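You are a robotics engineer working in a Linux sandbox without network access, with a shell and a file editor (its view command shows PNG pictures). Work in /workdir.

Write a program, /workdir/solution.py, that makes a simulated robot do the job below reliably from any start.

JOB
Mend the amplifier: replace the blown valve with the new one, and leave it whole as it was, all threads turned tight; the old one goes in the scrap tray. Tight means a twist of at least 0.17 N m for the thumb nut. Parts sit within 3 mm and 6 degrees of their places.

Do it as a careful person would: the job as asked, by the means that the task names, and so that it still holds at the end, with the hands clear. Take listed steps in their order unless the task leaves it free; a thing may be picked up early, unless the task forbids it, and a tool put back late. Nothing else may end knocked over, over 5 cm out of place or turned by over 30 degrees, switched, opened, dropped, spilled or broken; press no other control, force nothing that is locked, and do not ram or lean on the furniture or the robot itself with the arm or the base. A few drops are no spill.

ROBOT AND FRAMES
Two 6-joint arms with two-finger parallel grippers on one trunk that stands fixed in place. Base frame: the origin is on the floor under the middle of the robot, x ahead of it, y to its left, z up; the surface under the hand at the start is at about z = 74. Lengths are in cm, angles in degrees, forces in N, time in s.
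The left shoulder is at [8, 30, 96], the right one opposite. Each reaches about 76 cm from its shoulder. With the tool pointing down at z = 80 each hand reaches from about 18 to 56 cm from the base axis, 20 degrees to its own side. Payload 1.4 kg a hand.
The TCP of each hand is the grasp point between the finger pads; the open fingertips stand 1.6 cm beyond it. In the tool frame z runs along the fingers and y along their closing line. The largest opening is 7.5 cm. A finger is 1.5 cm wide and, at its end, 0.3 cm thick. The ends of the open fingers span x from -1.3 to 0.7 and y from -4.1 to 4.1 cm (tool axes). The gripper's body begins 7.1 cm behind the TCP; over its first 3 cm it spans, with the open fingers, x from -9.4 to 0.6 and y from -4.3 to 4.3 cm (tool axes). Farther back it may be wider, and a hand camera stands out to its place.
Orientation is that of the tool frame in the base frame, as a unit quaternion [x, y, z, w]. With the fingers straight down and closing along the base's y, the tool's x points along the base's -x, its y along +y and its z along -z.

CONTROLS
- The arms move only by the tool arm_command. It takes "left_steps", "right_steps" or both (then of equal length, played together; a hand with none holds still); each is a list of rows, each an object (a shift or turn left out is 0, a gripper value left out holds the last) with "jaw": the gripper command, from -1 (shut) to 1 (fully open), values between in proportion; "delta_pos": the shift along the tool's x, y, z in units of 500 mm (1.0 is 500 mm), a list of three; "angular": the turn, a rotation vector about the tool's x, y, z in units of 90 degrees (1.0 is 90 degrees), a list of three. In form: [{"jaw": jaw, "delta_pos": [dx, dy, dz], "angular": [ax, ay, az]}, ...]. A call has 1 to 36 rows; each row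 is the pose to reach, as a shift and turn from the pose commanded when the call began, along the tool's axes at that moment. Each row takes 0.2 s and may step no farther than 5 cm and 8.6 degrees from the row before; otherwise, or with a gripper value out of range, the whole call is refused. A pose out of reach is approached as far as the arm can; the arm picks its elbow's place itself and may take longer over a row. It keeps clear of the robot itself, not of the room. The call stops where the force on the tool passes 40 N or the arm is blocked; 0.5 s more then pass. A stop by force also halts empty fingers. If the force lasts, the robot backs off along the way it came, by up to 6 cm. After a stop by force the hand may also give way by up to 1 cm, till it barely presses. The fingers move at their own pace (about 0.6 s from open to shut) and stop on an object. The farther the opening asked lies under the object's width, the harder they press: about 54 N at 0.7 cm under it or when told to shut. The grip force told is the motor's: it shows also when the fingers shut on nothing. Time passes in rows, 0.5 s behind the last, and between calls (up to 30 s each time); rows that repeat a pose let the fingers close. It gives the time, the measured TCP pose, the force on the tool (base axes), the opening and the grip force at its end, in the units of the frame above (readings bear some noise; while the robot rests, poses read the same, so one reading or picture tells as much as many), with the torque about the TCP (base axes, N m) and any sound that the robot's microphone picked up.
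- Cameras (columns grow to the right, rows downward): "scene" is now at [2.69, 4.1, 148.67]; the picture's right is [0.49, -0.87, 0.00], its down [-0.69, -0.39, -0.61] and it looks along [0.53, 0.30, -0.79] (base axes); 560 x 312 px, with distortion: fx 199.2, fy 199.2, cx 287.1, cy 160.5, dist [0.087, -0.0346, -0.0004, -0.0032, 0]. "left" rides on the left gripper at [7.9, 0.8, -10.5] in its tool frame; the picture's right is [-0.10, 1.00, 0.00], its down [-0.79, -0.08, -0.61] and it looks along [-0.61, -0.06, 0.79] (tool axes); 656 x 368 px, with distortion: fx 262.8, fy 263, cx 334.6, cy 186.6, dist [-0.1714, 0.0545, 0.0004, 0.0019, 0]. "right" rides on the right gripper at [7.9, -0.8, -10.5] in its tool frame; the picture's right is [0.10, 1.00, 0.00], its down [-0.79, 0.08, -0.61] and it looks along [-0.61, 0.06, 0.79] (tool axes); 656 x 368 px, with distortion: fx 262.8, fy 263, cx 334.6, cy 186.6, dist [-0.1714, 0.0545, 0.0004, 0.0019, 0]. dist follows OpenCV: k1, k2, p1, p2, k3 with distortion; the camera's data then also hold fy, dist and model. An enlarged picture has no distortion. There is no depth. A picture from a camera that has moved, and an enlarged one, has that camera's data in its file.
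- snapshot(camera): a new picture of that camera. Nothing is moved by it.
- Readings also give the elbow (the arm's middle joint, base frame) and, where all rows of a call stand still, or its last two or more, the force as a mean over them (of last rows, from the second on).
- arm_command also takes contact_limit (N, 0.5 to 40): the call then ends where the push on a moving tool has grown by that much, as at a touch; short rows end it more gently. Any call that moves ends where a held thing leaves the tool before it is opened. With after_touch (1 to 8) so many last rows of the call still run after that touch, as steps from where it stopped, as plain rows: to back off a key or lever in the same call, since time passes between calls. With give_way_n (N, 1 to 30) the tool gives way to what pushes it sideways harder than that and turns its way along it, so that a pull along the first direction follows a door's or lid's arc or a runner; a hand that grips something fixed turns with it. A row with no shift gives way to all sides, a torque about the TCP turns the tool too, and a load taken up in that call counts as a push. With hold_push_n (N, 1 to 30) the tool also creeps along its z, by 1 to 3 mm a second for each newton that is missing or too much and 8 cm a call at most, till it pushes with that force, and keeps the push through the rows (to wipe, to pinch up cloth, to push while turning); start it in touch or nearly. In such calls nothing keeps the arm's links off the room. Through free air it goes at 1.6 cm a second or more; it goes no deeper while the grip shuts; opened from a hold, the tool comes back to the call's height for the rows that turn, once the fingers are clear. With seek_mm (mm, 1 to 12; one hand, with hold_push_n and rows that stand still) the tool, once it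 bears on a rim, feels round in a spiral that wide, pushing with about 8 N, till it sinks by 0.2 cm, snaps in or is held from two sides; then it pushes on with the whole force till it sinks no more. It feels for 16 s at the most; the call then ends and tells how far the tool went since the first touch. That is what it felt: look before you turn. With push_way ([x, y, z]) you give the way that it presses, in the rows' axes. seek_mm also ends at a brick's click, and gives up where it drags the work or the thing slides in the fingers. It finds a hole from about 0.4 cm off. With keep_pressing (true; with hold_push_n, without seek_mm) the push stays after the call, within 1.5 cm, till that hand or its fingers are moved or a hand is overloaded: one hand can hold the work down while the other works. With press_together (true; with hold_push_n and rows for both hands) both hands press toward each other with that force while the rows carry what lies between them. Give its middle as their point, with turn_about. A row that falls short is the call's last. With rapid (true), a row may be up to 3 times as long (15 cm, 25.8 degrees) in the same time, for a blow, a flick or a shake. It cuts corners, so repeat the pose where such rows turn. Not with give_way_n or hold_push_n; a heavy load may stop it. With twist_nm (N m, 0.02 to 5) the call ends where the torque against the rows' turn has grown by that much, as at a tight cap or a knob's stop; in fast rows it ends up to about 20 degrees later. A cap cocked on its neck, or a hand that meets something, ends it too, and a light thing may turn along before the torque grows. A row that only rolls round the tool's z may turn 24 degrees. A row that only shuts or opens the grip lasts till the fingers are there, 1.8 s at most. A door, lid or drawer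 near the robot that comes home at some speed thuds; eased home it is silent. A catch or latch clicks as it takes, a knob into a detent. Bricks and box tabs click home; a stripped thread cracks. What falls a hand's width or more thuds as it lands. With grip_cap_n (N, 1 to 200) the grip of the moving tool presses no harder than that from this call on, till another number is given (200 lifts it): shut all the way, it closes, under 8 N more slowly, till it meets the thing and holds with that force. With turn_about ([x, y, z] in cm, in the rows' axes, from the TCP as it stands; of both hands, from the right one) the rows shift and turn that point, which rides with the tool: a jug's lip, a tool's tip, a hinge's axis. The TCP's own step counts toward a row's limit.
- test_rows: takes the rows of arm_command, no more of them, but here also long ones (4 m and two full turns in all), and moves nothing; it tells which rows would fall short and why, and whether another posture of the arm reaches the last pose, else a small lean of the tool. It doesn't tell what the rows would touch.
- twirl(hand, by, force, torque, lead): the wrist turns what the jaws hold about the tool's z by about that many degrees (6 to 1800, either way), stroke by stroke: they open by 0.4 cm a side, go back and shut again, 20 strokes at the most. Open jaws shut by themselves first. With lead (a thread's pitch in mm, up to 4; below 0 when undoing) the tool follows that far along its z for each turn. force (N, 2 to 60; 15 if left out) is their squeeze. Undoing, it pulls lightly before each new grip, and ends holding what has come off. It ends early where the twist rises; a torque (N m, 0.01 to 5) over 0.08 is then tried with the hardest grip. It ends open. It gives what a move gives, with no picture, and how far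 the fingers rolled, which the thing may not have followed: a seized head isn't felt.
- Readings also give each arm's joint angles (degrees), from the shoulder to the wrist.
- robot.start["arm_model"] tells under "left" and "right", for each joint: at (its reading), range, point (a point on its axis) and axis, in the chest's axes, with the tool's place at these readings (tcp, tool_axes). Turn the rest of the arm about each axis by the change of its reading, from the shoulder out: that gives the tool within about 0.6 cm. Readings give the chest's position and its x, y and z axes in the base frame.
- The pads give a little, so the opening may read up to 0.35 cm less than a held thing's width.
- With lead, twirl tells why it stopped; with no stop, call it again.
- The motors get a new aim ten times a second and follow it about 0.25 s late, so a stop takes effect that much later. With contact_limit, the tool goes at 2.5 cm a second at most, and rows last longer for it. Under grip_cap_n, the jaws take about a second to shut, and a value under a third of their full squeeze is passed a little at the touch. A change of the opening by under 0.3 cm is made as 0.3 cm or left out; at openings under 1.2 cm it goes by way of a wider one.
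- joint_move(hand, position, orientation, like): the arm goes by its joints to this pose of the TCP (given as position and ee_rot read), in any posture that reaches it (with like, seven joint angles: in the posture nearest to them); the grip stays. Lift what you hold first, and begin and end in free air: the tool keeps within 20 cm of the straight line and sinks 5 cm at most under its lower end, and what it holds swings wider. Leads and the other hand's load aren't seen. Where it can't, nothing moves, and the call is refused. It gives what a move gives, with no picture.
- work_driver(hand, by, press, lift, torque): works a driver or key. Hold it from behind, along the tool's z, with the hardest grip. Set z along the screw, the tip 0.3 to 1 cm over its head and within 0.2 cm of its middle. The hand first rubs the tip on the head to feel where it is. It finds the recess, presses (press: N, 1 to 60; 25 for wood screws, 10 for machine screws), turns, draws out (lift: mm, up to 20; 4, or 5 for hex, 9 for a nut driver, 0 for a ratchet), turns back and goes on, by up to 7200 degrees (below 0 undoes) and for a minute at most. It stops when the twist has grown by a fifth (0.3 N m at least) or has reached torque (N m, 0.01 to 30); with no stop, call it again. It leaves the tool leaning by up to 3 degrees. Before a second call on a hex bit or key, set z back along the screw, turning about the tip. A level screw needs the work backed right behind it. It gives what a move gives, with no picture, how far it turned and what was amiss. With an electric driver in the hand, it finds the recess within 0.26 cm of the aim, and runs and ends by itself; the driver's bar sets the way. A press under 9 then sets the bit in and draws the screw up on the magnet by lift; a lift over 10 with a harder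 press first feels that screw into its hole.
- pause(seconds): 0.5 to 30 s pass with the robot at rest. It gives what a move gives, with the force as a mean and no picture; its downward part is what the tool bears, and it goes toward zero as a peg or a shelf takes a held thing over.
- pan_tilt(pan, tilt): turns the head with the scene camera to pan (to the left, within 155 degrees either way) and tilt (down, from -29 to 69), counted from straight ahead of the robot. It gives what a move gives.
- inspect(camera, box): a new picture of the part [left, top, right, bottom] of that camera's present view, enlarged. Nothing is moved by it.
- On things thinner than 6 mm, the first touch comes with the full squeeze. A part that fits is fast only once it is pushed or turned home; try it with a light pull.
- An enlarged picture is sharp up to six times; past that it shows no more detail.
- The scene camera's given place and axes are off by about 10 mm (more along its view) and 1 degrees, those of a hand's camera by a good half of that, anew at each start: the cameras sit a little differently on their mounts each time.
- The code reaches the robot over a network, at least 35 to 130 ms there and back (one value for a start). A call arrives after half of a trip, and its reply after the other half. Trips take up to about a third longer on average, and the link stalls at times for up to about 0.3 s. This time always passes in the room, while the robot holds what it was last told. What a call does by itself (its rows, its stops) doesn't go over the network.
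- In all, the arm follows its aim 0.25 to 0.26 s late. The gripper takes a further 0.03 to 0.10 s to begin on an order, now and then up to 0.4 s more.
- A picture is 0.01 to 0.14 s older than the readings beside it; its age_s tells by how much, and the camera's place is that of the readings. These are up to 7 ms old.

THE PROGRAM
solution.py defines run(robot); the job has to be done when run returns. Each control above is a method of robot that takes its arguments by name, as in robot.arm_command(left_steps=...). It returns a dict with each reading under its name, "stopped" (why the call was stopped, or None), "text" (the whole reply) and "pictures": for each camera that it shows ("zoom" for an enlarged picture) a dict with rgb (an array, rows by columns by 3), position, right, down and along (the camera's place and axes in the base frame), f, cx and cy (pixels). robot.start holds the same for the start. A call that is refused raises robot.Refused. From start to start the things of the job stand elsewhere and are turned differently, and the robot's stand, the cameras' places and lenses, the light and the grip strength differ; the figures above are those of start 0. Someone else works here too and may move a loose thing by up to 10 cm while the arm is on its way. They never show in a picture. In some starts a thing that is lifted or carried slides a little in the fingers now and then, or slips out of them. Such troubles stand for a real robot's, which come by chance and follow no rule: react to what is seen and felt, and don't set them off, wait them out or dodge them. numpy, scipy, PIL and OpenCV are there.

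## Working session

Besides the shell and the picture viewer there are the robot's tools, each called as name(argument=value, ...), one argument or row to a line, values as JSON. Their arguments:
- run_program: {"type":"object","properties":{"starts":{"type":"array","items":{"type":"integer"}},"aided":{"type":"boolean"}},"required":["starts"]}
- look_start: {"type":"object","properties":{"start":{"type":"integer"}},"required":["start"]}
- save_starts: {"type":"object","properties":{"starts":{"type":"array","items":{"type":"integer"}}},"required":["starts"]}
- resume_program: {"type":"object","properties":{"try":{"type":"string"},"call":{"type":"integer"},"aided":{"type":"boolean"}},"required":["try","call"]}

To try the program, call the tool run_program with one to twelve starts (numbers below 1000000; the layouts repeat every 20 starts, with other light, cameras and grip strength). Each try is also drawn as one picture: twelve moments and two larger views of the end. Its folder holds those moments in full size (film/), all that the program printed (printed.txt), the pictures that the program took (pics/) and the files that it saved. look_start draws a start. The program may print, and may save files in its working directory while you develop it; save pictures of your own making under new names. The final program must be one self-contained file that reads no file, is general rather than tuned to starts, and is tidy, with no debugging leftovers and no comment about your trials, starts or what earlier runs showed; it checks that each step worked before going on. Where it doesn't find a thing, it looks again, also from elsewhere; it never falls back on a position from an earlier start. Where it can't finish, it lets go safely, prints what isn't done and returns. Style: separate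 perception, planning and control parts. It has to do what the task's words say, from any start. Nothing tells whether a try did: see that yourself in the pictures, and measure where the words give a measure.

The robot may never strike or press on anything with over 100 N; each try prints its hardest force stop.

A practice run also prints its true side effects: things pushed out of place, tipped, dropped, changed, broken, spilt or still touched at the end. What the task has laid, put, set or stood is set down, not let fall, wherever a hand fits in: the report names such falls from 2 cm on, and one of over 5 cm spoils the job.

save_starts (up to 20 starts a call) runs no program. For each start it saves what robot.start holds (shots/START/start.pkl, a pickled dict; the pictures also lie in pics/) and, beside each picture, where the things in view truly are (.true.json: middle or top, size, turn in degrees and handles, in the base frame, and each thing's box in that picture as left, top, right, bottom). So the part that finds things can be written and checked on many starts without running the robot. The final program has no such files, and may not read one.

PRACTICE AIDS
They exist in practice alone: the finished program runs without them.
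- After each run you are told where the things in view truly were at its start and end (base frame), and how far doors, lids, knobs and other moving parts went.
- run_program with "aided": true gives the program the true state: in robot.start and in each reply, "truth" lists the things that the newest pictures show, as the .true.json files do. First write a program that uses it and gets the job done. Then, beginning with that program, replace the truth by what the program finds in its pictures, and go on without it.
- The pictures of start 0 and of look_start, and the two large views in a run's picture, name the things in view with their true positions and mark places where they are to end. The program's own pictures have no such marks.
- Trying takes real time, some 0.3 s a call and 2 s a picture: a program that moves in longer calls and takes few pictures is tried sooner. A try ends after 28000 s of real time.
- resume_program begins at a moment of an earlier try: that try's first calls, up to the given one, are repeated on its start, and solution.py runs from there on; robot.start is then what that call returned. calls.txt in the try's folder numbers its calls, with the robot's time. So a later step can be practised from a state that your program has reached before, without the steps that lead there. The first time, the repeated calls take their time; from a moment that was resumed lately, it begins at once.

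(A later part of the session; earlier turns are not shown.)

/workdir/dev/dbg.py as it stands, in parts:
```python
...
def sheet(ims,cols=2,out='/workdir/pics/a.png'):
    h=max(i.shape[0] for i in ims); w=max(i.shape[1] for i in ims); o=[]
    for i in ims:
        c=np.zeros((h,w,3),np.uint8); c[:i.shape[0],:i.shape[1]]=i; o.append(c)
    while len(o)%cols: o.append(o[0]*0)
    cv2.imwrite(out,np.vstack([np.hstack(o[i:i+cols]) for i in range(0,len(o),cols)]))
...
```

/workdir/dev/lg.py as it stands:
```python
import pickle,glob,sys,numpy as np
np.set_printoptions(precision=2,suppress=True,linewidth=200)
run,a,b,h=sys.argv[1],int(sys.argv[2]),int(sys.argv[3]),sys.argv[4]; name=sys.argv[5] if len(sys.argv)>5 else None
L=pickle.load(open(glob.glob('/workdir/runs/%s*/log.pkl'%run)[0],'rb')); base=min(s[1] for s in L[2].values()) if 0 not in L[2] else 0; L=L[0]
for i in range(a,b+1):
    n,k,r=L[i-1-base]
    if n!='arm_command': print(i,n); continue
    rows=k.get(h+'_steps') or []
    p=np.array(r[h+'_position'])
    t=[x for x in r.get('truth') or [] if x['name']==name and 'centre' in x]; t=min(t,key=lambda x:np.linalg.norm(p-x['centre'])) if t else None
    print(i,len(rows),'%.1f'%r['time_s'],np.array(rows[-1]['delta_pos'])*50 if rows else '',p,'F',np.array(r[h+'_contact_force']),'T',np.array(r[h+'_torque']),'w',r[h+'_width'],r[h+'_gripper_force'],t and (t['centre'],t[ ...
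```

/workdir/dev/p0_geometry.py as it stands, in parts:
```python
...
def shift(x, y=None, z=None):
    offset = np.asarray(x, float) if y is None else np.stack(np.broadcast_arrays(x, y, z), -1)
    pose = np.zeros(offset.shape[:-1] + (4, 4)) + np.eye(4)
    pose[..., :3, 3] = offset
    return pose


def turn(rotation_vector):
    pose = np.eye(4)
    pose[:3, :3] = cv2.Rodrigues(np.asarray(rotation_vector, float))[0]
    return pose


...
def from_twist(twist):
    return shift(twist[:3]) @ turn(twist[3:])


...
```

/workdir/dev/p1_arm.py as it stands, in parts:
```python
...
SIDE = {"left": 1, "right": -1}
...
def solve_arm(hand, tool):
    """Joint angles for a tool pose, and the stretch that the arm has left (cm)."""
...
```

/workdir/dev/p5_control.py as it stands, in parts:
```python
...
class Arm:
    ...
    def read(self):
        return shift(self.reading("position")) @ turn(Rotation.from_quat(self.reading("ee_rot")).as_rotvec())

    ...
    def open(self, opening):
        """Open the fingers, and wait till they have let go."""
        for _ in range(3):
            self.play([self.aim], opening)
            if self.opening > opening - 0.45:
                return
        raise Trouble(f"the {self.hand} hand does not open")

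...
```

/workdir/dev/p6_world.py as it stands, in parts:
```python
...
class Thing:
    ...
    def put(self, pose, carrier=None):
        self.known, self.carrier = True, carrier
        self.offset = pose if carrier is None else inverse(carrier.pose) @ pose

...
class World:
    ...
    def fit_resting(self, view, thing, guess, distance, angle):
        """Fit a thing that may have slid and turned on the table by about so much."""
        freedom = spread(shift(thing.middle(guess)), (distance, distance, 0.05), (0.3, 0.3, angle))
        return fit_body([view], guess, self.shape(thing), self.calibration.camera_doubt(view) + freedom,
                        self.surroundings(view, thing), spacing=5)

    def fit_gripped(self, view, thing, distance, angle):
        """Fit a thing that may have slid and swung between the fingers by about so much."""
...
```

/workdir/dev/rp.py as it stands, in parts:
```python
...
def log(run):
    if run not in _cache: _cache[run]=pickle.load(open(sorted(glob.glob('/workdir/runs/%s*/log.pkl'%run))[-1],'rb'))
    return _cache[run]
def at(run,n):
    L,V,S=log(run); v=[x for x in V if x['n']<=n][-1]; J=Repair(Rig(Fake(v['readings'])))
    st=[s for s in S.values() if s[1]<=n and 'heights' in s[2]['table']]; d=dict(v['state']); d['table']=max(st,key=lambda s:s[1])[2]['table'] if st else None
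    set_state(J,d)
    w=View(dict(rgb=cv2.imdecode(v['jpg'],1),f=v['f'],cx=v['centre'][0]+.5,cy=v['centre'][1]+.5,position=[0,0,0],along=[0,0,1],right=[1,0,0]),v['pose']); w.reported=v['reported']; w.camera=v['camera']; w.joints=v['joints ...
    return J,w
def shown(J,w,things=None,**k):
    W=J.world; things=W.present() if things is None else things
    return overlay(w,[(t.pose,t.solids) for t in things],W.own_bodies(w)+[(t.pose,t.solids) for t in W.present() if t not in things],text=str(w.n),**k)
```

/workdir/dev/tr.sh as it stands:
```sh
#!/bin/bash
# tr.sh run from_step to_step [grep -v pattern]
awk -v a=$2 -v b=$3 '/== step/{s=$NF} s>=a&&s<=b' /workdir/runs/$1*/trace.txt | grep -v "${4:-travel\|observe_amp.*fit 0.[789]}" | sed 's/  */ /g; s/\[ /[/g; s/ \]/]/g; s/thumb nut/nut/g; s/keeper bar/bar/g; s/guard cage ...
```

```bash
cd /workdir/dev && ./tr.sh 022_start7 3 3 | head -16; echo ...;  ./tr.sh 022_start7 6 10 | tail -66
```

```text
 191 322.5 == step 3
 191 322.5 take_off(cage)
 191 322.5 transfer(cage, .) -> l15 cost 4.4 
 191 322.5 bring(cage, .)
 191 322.5 transfer(cage, .) -> l15 cost 4.4 
 191 322.5 grasp(cage, l15, @[50. 11.5 79.3])
 200 333.2 close 200 width 4.77 grip 49.6
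 200 333.2 -> True cage at [49.98 11.57 85.59] err [0.78 -0.33 -0.11] tilt 0.0/0 
 202 333.2 fit_gripped(view202, cage, 0.25, 2.50) -> fit 0.75/555 
 202 333.2 bias [0.03 -0. -0.01 0.1 -0.29 0.08] cage at [49.96 11.56 85.6] err [0.76 -0.34 -0.1] tilt 0.0/0
 202 333.2 lift(left, cage)
 204 338.3 !! TROUBLE the cage did not come along
 204 338.3 recover(cage)
 204 338.3 back_off()
 206 340.4 survey((amplifier))
 210 341.6 take_off(cage)
...
 266 410.6 == step 6
 266 410.6 scrap(old)
 266 410.6 bring(old, .)
 266 410.6 transfer(old, .) -> l0>r37 cost 15.9 
 266 410.6 grasp(old, l0, @[49.9 11.5 79.4])
 275 422.3 close 25 width 2.78 grip 23.6
 275 422.3 -> True old at [49.93 11.55 83.3] err [0.83 -0.35 -0.2] tilt 0.0/0 
 277 422.3 fit_gripped(view277, old, 0.25, 2.50) -> fit 0.67/74 
 277 422.3 bias [0.18 0.02 0.08 -0.04 -3.93 0.01] old at [49.9 11.58 83.3] err [0.8 -0.32 -0.2] tilt 0.0/0
 277 422.3 lift(left, old)
 278 424.6 push -8 moved [-0. -0.01 -0.01] [0.08 -0.03 0.07] F [-12.2 4.9 -8.5]
 279 426.5 heard pop
 279 426.5 push -13 moved [0.21 -7.63 -0.1] [2.12 -0.9 4.7] F [-1.9 1. 0.]
 281 429.2 -> old at [49.87 11.61 90.58] err [0.87 -0.39 -0.22] tilt 0.3/0 
 281 429.2 transfer(old, .) -> l0>r37 cost 14.1 
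 281 429.2 hand_over(old, l0, r37)
 282 429.2 fit_gripped(view282, old, 0.25, 2.50) -> fit 0.88/134 
 282 429.2 sight_load(left, old) -> old at [49.86 11.5 90.44] err [0.86 -0.5 -0.36] tilt 2.0/0 
 289 443.0 close 25 width 3.07 grip 24.2
 291 445.7 transfer(old, .) -> r37 cost 0.1 
 294 454.7 fit_resting(view294, tray, @[42.6 -20.1 73.8], 0.60, 4) -> fit 0.63/76 
 294 454.7 fit_resting(view294, tray, @[41.3 -19.5 74.], 0.80, 8) -> fit 0.63/78 
 294 454.7 sight(scene, tray) -> tray at [42.6 -20.31 75.45] err [0.4 -0.41 -0.05] tilt 0.0/0 
 295 454.7 fit_gripped(view295, old, 0.25, 2.50) -> fit 0.89/128 
 295 454.7 sight_load(right, old) -> old at [42.57 -20.01 80.49] err [-0.33 -0.61 -0.11] tilt 88.5/91 
 295 454.7 set_down(right, old, @[43.7 -24.1 75.9])
 300 461.8 release(right, old) -> old at [42.71 -20.4 75.83] err [-0.29 -0.7 -0.07] tilt 89.7/92 
 300 461.8 -> old at [42.71 -20.4 75.83] err [-0.29 -0.7 -0.07] tilt 89.7/92 
 302 464.9 tray_is_filled(view302) -> True 
 302 464.9 == step 7
 302 464.9 fit_part(new)
 302 464.9 bring(new, ., None)
 302 464.9 transfer(new, .) -> r37>l0 cost 28.1 
 302 464.9 grasp(new, r37, @[65.8 -9.1 75.6])
 304 469.9 fit_resting(view304, new, @[65.8 -9.1 75.6], 0.60, 4) -> fit 0.83/126 
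 304 469.9 sight(right, new) -> new at [62.26 -7.28 75.11] err [0.46 -0.68 -0.49] tilt 91.7/92 
 308 474.6 !! TROUBLE something keeps the fingers from the new
 308 474.6 recover(new)
 308 474.6 back_off()
 311 482.3 survey((amplifier))
 315 483.4 fit_part(new)
 315 483.4 bring(new, ., None)
 315 483.4 transfer(new, .) -> r36>l1 cost 35.5 
 315 483.4 grasp(new, r36, @[65.6 -9.3 75.2])
 317 489.5 fit_resting(view317, new, @[65.6 -9.3 75.2], 0.60, 4) -> fit 0.91/151 
 317 489.5 sight(right, new) -> new at [63.06 -6.16 75.18] err [0.56 -0.96 -0.32] tilt 91.4/92 
 319 490.9 fit_resting(view319, new, @[66.4 -8.1 75.3], 0.60, 4) -> fit 0.93/150 
 319 490.9 sight(right, new) -> new at [63.13 -6.1 75.14] err [0.63 -0.9 -0.36] tilt 90.8/92 
 327 500.3 close 25 width 3.14 grip 23.2
 327 500.3 -> True new at [63.13 -6.1 75.14] err [0.63 -0.8 -0.36] tilt 90.8/92 
 327 500.3 lift(right, new)
 329 503.1 !! TROUBLE the new did not come along
 329 503.1 recover(new)
 329 503.1 back_off()
 331 505.0 survey((amplifier))
```

```bash
cd /workdir/dev && python3 lg.py 022_start7 303 309 right "new valve" | cut -c1-170;  python3 lg.py 022_start7 320 329 right "new valve" | cut -c1-170; python3 lg.py 022_start3 250 259 right "new valve" | cut -c1-170; cat > t.py <<'EOF'
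exec(open('rp.py').read())
ims=[]
for r,n in (('022_start6',290),('022_start3',249),('022_start7',319),('022_start6',312),('022_start6',297),('022_start3',266)):
    J,w=at(r,n); W=J.world; t=W.new_valve
    f=W.fit_resting(w,t,t.pose,.6,4) if t.carrier is None else W.fit_gripped(w,t,.25,2.5); t.put(f.pose)
    ims.append(shown(J,w,[t],scale=1,spacing=6))
sheet(ims,2)
EOF
OMP_NUM_THREADS=1 python3 t.py
```

```text
303 20 469.9 [20.75 61.23 12.77] [63.42 -7.22 81.69] F [5.4 1.1 0.8] T [-0.07  0.06  0.  ] w 4.38 0.1 ([61.8, -6.6, 75.6], 150.0, 92)  
304 inspect
305 3 471.4 [ 0.83 -1.37  2.19] [63.34 -7.32 79.03] F [0.5 0.2 0.8] T [-0.08  0.06  0.02] w 4.38 0.0 ([61.8, -6.6, 75.6], 150.0, 92)  
306 1 472.4 [ 0.28 -0.07  0.32] [63.27 -7.12 78.4 ] F [-17.7  -5.7   2.2] T [ 0.06 -0.11  0.07] w 4.38 0.0 ([62.1, -6.0, 75.6], 65.0, 92)  
307 1 473.2 [-0.04  0.05 -0.17] [63.34 -7.15 78.53] F [-4.1 -1.7 -0.1] T [-0.05 -0.05  0.01] w 4.38 0.1 ([62.6, -5.2, 75.6], 63.0, 92)  
308 3 474.6 [ 0.65 -0.94  1.88] [63.72 -6.9  77.39] F [11.   2.8  0.4] T [-0.1   0.14  0.01] w 4.38 0.3 ([62.6, -5.1, 75.6], 61.0, 90)  
309 0 475.4  [63.75 -6.94 77.32] F [ 0.5 -0.1  1.6] T [-0.05  0.05 -0.02] w 4.38 0.1 ([62.6, -5.1, 75.6], 61.0, 90)  
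320 2 492.2 [ 0.74 -0.22  1.12] [63.8  -5.93 78.88] F [ 6.3  2.6 -3.1] T [-0.06  0.08 -0.06] w 4.38 0.1 ([62.5, -5.2, 75.5], 61.0, 92)  
321 1 493.4 [0.34 0.03 0.06] [63.25 -5.95 77.68] F [-10.1  -5.4   1.5] T [ 0.05 -0.15 -0.02] w 4.38 0.1 ([62.5, -5.2, 75.5], 61.0, 92)  
322 1 494.2 [-0.51  0.36 -0.61] [63.97 -5.66 79.48] F [-3.6 -1.3  1.9] T [ 0.03 -0.11 -0.1 ] w 4.38 0.1 ([62.5, -5.2, 75.5], 61.0, 92)  
323 5 496.0 [ 2.21 -1.12  2.83] [63.57 -5.69 76.55] F [ 4.9  3.1 -1.2] T [-0.08  0.21 -0.03] w 4.38 0.0 ([62.5, -5.2, 75.5], 61.0, 92)  
324 1 496.8 [-0.06  0.09  0.17] [63.55 -5.7  76.42] F [-1.  -0.9  2.8] T [-0.05  0.08 -0.01] w 4.38 0.0 ([62.5, -5.2, 75.5], 61.0, 92)  
325 1 497.9 [-0.17  0.2   0.11] [63.51 -5.7  76.39] F [-6.4 -2.9  5.4] T [ 0.03 -0.08 -0.06] w 4.38 0.7 ([62.5, -5.2, 75.5], 61.0, 92)  
326 1 498.8 [-0.18  0.17  0.09] [63.8  -5.58 76.8 ] F [2.9 1.7 2. ] T [-0.11  0.18 -0.08] w 4.38 0.3 ([62.5, -5.2, 75.5], 61.0, 92)  
327 1 500.3 [0. 0. 0.] [63.9  -5.55 76.42] F [ 2.9  1.5 -0.2] T [-0.15  0.17  0.02] w 3.14 23.2 ([62.5, -5.3, 75.5], 59.0, 92)  
328 4 501.8 [-1.14  0.39 -1.88] [63.51 -5.67 76.78] F [ 8.2  3.7 -3.9] T [-0.1   0.18  0.06] w 3.14 23.4 ([62.2, -5.4, 75.7], 59.0, 91)  
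329 3 503.1 [-1.21  0.26 -2.14] [63.21 -5.73 78.99] F [-4.7 -2.8 -0.2] T [ 0.12 -0.11  0.  ] w 3.14 24.0 ([61.9, -5.5, 78.1], 59.0, 91)  
250 2 394.5 [ 0.46 -0.6   1.08] [ 62.37 -10.73  79.2 ] F [ 0.9 -0.1  1.3] T [-0.03  0.1   0.03] w 4.4 0.0 ([64.3, -11.8, 75.5], 54.0, 92)  
251 1 395.3 [ 0.26 -0.39  0.42] [ 62.1  -10.79  78.29] F [-12.9  -3.9   1.8] T [ 0.22 -0.14  0.03] w 4.4 0.1 ([64.3, -11.8, 75.5], 54.0, 92)  
252 1 396.1 [-0.2   0.1  -0.12] [ 62.3  -10.89  78.46] F [-4.9 -0.6  1.1] T [-0.01 -0.03 -0.01] w 4.4 0.1 ([64.3, -11.8, 75.5], 54.0, 92)  
253 3 397.2 [ 0.87 -0.86  1.83] [ 62.31 -10.91  76.69] F [-1.8  0.1  2.5] T [-0.1   0.08 -0.07] w 4.4 0.1 ([64.3, -11.8, 75.5], 54.0, 92)  
254 1 398.0 [ 0.21 -0.11  0.23] [ 62.3  -10.87  76.68] F [-4.8 -2.   3.1] T [-0.06  0.03 -0.06] w 4.4 0.2 ([64.3, -11.8, 75.5], 54.0, 92)  
255 1 398.8 [ 0.18 -0.14  0.23] [ 62.32 -10.88  76.68] F [2.  1.  4.5] T [-0.16  0.1  -0.1 ] w 4.4 0.6 ([64.3, -11.8, 75.5], 54.0, 92)  
256 1 399.5 [ 0.19 -0.14  0.22] [ 62.31 -10.95  76.73] F [6.8 3.3 3.6] T [-0.15  0.04 -0.17] w 4.4 0.1 ([64.3, -11.8, 75.5], 54.0, 92)  
257 1 400.9 [0. 0. 0.] [ 62.41 -10.97  76.41] F [-12.3  -2.8   5.6] T [-0.05 -0.09 -0.12] w 3.07 23.3 ([64.3, -11.8, 75.5], 56.0, 92)  
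258 4 402.4 [-0.85  0.6  -1.64] [ 62.24 -10.93  76.65] F [ 4.2  1.1 -2.2] T [ 0.02 -0.16 -0.01] w 3.07 22.9 ([64.1, -11.9, 75.5], 55.0, 92)  
259 3 403.6 [-1.02  1.03 -2.02] [ 61.58 -11.31  78.4 ] F [ 3.4  1.7 -1.6] T [-0.03  0.   -0.04] w 3.07 22.6 ([63.4, -12.2, 77.2], 51.0, 93)  
```

View /workdir/pics/a.png

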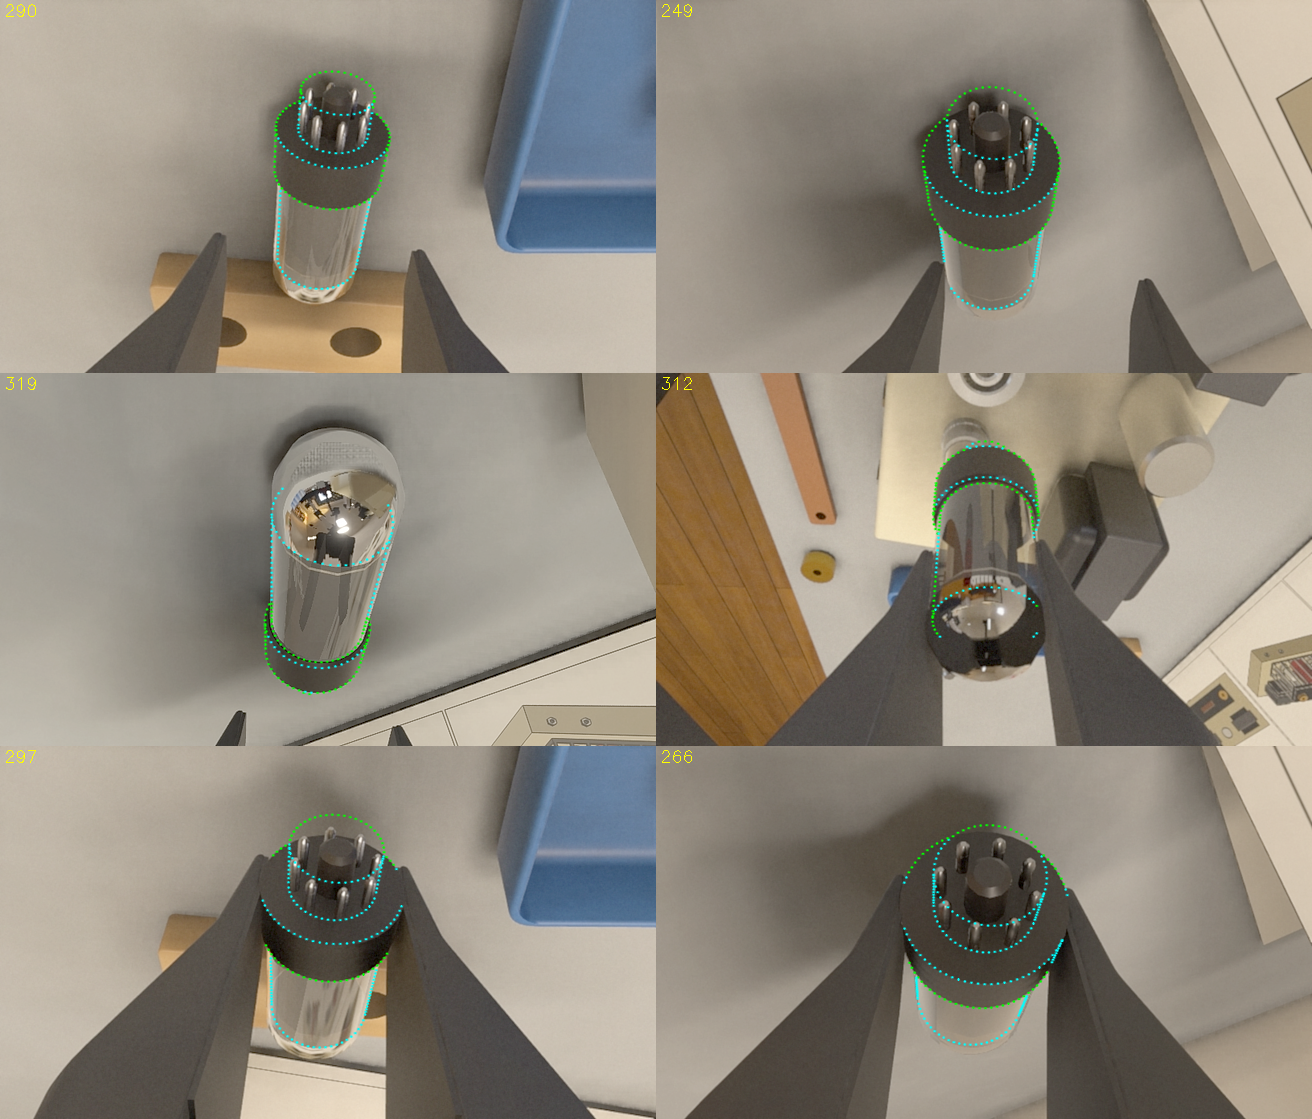

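```bash
cd /workdir/dev && cat > fr.py <<'EOF'
exec(open('rp.py').read())
def readpose(r,h): return shift(r[h+'_position'])@turn(Rotation.from_quat(r[h+'_ee_rot']).as_rotvec())
def jr(r,h):
    q=np.array(r[h+'_joint angles']); s=SIDE[h]; return np.array([-s*q[0],q[1],q[3],q[4],s*(q[5]-90),-s*q[6]])
def data(run,h):
    L,V,S=log(run); aim=None; out=[]; marks={v['n']:v['state']['aims'][h][0] for v in V}; last=None
    for i,(n,k,r) in enumerate(L):
        if i+1 in marks: aim=marks[i+1]
        if n!='arm_command': continue
        rows=k.get(h+'_steps')
        if rows and aim is not None:
            aims=[aim]+[aim@from_twist(np.r_[np.array(x['delta_pos'])*50,np.array(x['angular'])*np.pi/2]) for x in rows]
            told=solve_arm(h,np.array(aims))[0]; aim=aims[-1]
            if r['stopped'] or 'out of reach' in r['text']: aim=None; continue
            out.append(dict(n=i+1,told=told,read=solve_arm(h,readpose(r,h))[0],before=last,free=r[h+'_gripper_force']<2,F=r[h+'_contact_force'],q=jr(r,h)))
        last=solve_arm(h,readpose(r,h))[0]
    return out
if __name__=='__main__':
  for run,h in (('022_start7','right'),('022_start6','left')):
    D=data(run,h); print(run,h)
    for d in [d for d in D if d['free']][:38] if h=='left' else [d for d in D if d['n']>300]:
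        print(d['n'],len(d['told'])-1,'last',np.round(d['told'][-1]-d['told'][max(-3,-len(d['told']))],1),'moved',np.round(d['read']-d['before'],1),'lag',d['told'][-1]-d['read'],np.round(d['q'][1:4]))
EOF
OMP_NUM_THREADS=1 python3 fr.py | sed 's/  */ /g'
```

```text
022_start7 right
301 12 last [ -9.6 -4.8 -0.9 3. 2.3 -12.1] moved [-68. -34.2 -5.8 21.4 15.9 -85.7] lag [-0.13 -0.34 -0.15 0.2 0.24 -0.39] [-2. 98. 63.]
303 20 last [ 2.1 3. -1.5 -1.7 0.2 3.2] moved [ 72. 70. -55.7 -24.4 3.8 50.8] lag [ 0.21 0.51 -0.11 -0.36 0.08 0.33] [68. 42. 38.]
305 3 last [-0.1 1.1 1.9 -2.7 -0. 0. ] moved [-0. 1.5 3. -4.3 -0.1 0. ] lag [ 0.12 0.49 -0. -0.29 0.19 0.33] [69. 45. 34.]
306 1 last [ 0.1 0.4 0. -0.3 0.2 0.3] moved [ 0.1 0.8 -0.1 -0.4 0.1 0.4] lag [ 0.09 0.14 0.14 -0.13 0.23 0.23] [70. 45. 34.]
307 1 last [-0. -0.3 0.1 0.1 0. -0.1] moved [-0.1 -0. -0.2 0.1 0.2 -0. ] lag [ 0.19 -0.11 0.47 -0.11 0.03 0.2 ] [70. 45. 34.]
308 3 last [ 0. 1.4 0.6 -2. -0. 0. ] moved [ 0.1 1.1 0.9 -3.3 0. 0.1] lag [0.08 0.83 0.55 0.08 0.02 0.08] [71. 46. 31.]
310 7 last [-0. -0.8 -2.7 3.2 0.1 0. ] moved [-0. -2.9 -6.3 10.3 0.2 0. ] lag [ 0.12 -1.02 0.69 -0.65 0.03 0.18] [68. 40. 41.]
311 20 last [-3. 1.8 2.4 0.8 -0.1 -0. ] moved [-72.1 -71.3 58.1 22. -4.2 -51.5] lag [-0.11 0.34 0.17 0.25 0.18 -0.22] [-3. 98. 63.]
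316 20 last [ 4.5 5.5 -3.3 -2.5 -2.2 5.7] moved [ 78.8 74.3 -62.7 -17.9 -19.6 51.9] lag [ 0.09 0.58 -0.89 0.3 -0.18 0.02] [71. 35. 45.]
318 2 last [ 0.5 10.8 -19.8 9. 0.5 -0. ] moved [ 0.5 6.3 -10.5 3.7 0. -0.1] lag [ 0.13 5.09 -10.12 5.55 0.28 0.04] [77. 24. 48.]
320 2 last [-0.1 1.4 0. -1.1 0.5 0. ] moved [-0.1 4.1 -5.5 2.1 0.2 0.1] lag [ 0.1 2.48 -4.63 2.39 0.54 -0. ] [81. 20. 50.]
321 1 last [ 0.1 -1.8 4.1 -2.1 0.5 -0. ] moved [ 0. -1.6 5.5 -2.8 0.6 -0.1] lag [ 0.15 2.25 -6.01 3.1 0.43 0.06] [80. 23. 48.]
322 1 last [ 0.1 -1.1 0.7 -0.4 -0. 0.1] moved [-0.1 1.8 -7.1 3.5 0.1 0.4] lag [ 0.28 -0.72 1.84 -0.78 0.3 -0.23] [82. 16. 52.]
323 5 last [ 0. 3.1 -3.3 1. 0. -0. ] moved [ 0.1 1.9 2.3 -2.7 0.1 -0.2] lag [ 0.18 2.83 -3.78 1.93 0.15 -0.04] [84. 19. 49.]
324 1 last [ 0. -0.6 1.6 -1.5 -0.3 -0.1] moved [ 0.1 2.1 -4. 2.1 -0.2 -0.3] lag [ 0.15 0.17 1.8 -1.64 0.09 0.2 ] [85. 17. 50.]
325 1 last [-0. 1.2 -2.2 0.4 -0.1 0.2] moved [ 0. -1.2 2.5 -1.2 -0.1 0.2] lag [ 0.1 2.51 -2.88 0.02 0.07 0.16] [84. 19. 49.]
326 1 last [-0. -0.7 1.6 -1.5 -0. -0. ] moved [ 0. -1.3 2.2 -1.8 -0.1 -0.1] lag [ 0.02 3.14 -3.46 0.27 0.19 0.27] [84. 19. 49.]
327 1 last [0. 0. 0. 0. 0. 0.] moved [ 0. 1.3 -1.8 0.4 -0.1 0.1] lag [ 0.01 1.81 -1.67 -0.1 0.3 0.16] [85. 17. 49.]
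328 4 last [ 0. -0.5 -1.5 1.9 -0.1 0. ] moved [ 0.1 -0.8 0.4 1.3 0. -0.1] lag [ 0.05 0.62 -3.08 1.43 0.07 0.23] [83. 20. 49.]
329 3 last [ 0. -1.2 -1.3 2.5 0. -0. ] moved [ 0. -2. -1.1 3.4 0.1 -0.1] lag [ 0. -0.15 -1.98 0.8 -0.02 0.28] [82. 18. 53.]
331 2 last [ 0.6 -6.9 13.6 -5.4 -0.1 0.5] moved [ 0.5 -7.2 13.2 -5.6 -0.1 0.3] lag [ 0.26 -0.39 -0.24 0.34 -0.09 0.51] [75. 29. 48.]
022_start6 left
3 2 last [0. 0. 0. 0. 0. 0.] moved [ 0. 0. -0.3 0. -0. 0. ] lag [-0.08 0.2 -0.62 0.43 0.11 0.03] [ 4. 94. 84.]
5 8 last [13.7 -1.6 1. -4.7 0.1 -0.1] moved [ 54.6 -6.1 3.8 -18.6 0.8 -0.7] lag [ 0.11 -0.37 -0.03 -0.39 -0.34 0.42] [-2. 98. 65.]
15 11 last [-9.8 0.1 1.6 -0.6 0. -0.3] moved [-72.2 0.6 11.2 -3.7 -0.4 -1.9] lag [-0.41 0.07 0.72 -0.68 0.7 -0.35] [ -1. 109. 62.]
17 10 last [ -0. 3.6 8.2 -11.8 0. -0. ] moved [ 34.6 7.1 14.7 -17.7 -38. 78.8] lag [ 0.08 0.37 0.25 -0.37 -0.23 0.16] [ 6. 123. 44.]
19 15 last [ -5.4 -0.5 -0. 0.2 5.4 -12.9] moved [ -50.1 -7.3 -8.9 14. 50.4 -120.4] lag [-0.25 -0.08 0.03 0.15 0.46 -0.4 ] [ -1. 114. 58.]
21 11 last [13.7 -0.2 -2.4 1.4 -1.9 7.3] moved [ 87.3 -0.5 -15.9 8.9 -12.2 46.2] lag [ 0.01 -0.01 -0.3 0.32 -0.27 -0.05] [-2. 98. 67.]
36 10 last [-9.7 4.4 -3.7 0.8 -0. -0. ] moved [-62.5 29.4 -24.3 4.8 -0.7 0.3] lag [-0.06 0.29 -0.33 0.14 0.26 -0.19] [28. 74. 72.]
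38 2 last [ 0.1 -0. 5.1 -4.9 0. -0. ] moved [ 0. -0.1 4.6 -4.4 -0. -0.1] lag [ 0. 0.32 0.18 -0.37 0.27 -0.12] [28. 79. 67.]
39 1 last [-0. 0.3 0.2 -0.4 0.2 -0.1] moved [ 0.1 0.1 0.4 -0.6 -0. 0.1] lag [-0.07 0.56 -0.05 -0.17 0.52 -0.3 ] [28. 79. 67.]
40 3 last [-0. 0.3 2.9 -3.2 -0. 0. ] moved [-0.1 0.5 4.3 -4.9 0. 0. ] lag [ 0.03 0.51 0.02 -0.08 0.5 -0.31] [28. 83. 62.]
41 1 last [ 0. 0.2 -0.1 0.2 0.2 -0.2] moved [ 0.1 0.2 -0.3 0.3 0.1 -0.2] lag [-0.07 0.46 0.17 -0.14 0.62 -0.27] [28. 83. 62.]
46 1 last [-0. 0. 0. 0. -0. -0.] moved [ 0. 0. 0.1 -0.2 -0.1 -0.1] lag [-0.06 0.63 -0.09 -0.77 0.02 -0.2 ] [28. 83. 77.]
47 10 last [-0. 0.2 -0.3 7.8 -0.3 45.6] moved [ -3.2 0. -0.1 -1. -20.1 222. ] lag [-0.07 0.59 0.06 0.09 1.38 0.16] [29. 82. 76.]
48 1 last [-0.1 0.1 0. 0.2 0.8 0.4] moved [-0.2 0.1 0. -0.2 1.6 0.3] lag [0.08 0.62 0.06 0.47 0.62 0.28] [29. 82. 76.]
51 1 last [0. 0. 0. 0. 0. 0.] moved [ 0. 0. 0.1 -0.1 -0. -0.2] lag [-0.13 0.46 0.14 -0.1 1.14 -0.55] [29. 82. 77.]
52 10 last [-0. 0.2 -0.3 7.8 -0.3 45.6] moved [ -3.4 -0.1 0.1 -0.8 -17.3 221.6] lag [ 0.08 0.52 0.07 0.45 -0.16 0.25] [29. 82. 76.]
53 1 last [ 0.1 -0.1 0. 0.3 -1.3 0.1] moved [ 0.5 0.1 -0.1 0.5 -0.7 0.2] lag [-0.23 0.33 0.19 0.29 -0.73 0.14] [29. 82. 76.]
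55 1 last [0. 0. 0. 0. 0. 0.] moved [-0. 0. 0. -0.3 0.1 -0.2] lag [-0.06 0.68 -0.35 0.69 0.13 -0.25] [28. 83. 76.]
56 10 last [-0. 0.2 -0.3 7.8 -0.3 45.6] moved [ -3.3 0.4 -0.5 0.4 -18.4 221.7] lag [ 0.08 0.32 0.17 0.15 -0.13 0.44] [29. 82. 77.]
58 1 last [0. 0. 0. 0. 0. 0.] moved [-0.1 -0.1 0. -0.2 -0.1 -0.2] lag [-0.17 0.4 0.02 0.16 0.12 -0.36] [29. 82. 77.]
59 10 last [-0. 0.2 -0.3 7.8 -0.3 45.6] moved [ -3.5 0.1 -0.1 -0.3 -18.8 221.7] lag [0.08 0.33 0.08 0.28 0.21 0.31] [29. 82. 77.]
60 1 last [ 0. -0.2 -0. -0.1 0.2 0.1] moved [ 0.3 -0.2 0.3 -0.1 0.1 0.6] lag [-0.2 0.33 -0.27 0.27 0.35 -0.19] [29. 82. 77.]
62 1 last [0. 0. 0. 0. 0. 0.] moved [-0.1 0.1 -0.2 0. 0.1 0.1] lag [-0.13 0.2 0.06 -0.13 0.09 -0.42] [29. 82. 77.]
63 10 last [-0. 0.2 -0.3 7.8 -0.3 45.6] moved [ -3. 0. 0.1 -0.5 -18.8 222.2] lag [-0.36 0.17 -0.02 0.16 0.17 -0.25] [29. 82. 77.]
64 1 last [-0.4 -0.2 -0.1 -0.1 -0. -0.5] moved [-0.5 0.2 -0.2 0.3 0.1 -0.2] lag [-0.26 -0.16 0.16 -0.23 0.09 -0.51] [29. 82. 77.]
66 1 last [0. 0. 0. 0. 0. 0.] moved [-0.1 0.5 -1. 0.6 0.1 -0.2] lag [-0.28 -0.15 0.36 -0.34 -0. -0.27] [29. 82. 77.]
67 10 last [-0. 0.2 -0.3 7.8 -0.3 45.6] moved [ -3.3 -0.4 0.6 -1. -19. 222.2] lag [-0.19 0.23 -0.25 0.53 0.29 -0.03] [29. 82. 76.]
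70 1 last [0. 0. 0. 0. 0. 0.] moved [-0. 0. -0.2 -0. 0. -0. ] lag [-0.32 0.16 -0.04 -0.03 -0.64 -0.4 ] [28. 82. 78.]
71 10 last [-0. 0.2 -0.3 7.8 -0.3 45.6] moved [ -3.4 -0. -0.1 -0.2 -19.5 221.8] lag [-0.12 0.19 0.05 0.02 0.28 0.2 ] [29. 82. 77.]
72 1 last [ 0.2 0. 0. -0.2 0.1 0.4] moved [ 0.3 0.1 -0.1 -0. 0.1 0.5] lag [-0.18 0.08 0.23 -0.13 0.28 0.06] [29. 82. 77.]
74 1 last [0. 0. 0. 0. 0. 0.] moved [ 0.1 -0.1 0. -0.2 0. 0.1] lag [-0.17 0.36 -0.19 -0.07 -0.47 -0.32] [28. 82. 78.]
75 10 last [-0. 0.2 -0.3 7.8 -0.3 45.6] moved [ -3.3 -0. 0.1 -0.5 -19.3 222. ] lag [-0.05 0.4 -0.31 0.22 0.15 0.04] [28. 82. 77.]
77 1 last [-0. -0. 0. 0. 0. 0.] moved [-0. -0. 0. -0.2 0. 0.1] lag [-0.2 0.24 -0.05 -0.17 0.03 -0.57] [28. 82. 78.]
78 10 last [-0. 0.2 -0.3 7.8 -0.3 45.6] moved [ -3.5 0.2 0.1 -0.8 -18.8 221.6] lag [ 0.08 0.07 -0.18 0.42 0.17 0.27] [29. 82. 77.]
79 1 last [ 0.2 -0.1 -0.2 0.3 -0.1 0.1] moved [ 0.3 -0.1 0.1 0.1 -0.2 -0. ] lag [ 0.03 0.08 -0.47 0.65 0.23 0.41] [29. 82. 77.]
83 1 last [ 0. 0. -0. 0. 0. 0.] moved [-0. -0. 0. -0. 0. 0.2] lag [-0.16 -0.88 0.82 -0.98 -0.01 -0.15] [29. 80. 79.]
84 10 last [-0. 0.2 -0.3 7.8 -0.3 45.6] moved [ -3.1 -0.9 1.5 -1.9 -18.9 222.2] lag [-0.29 0.08 -0.31 0.29 0.26 0.07] [29. 82. 78.]
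85 1 last [-0.3 0. -0.2 -0.1 0.1 -0.2] moved [-0.3 0.1 -0.5 0.2 -0. -0.1] lag [-0.28 -0.04 0.04 0.02 0.39 -0.02] [29. 81. 78.]
```

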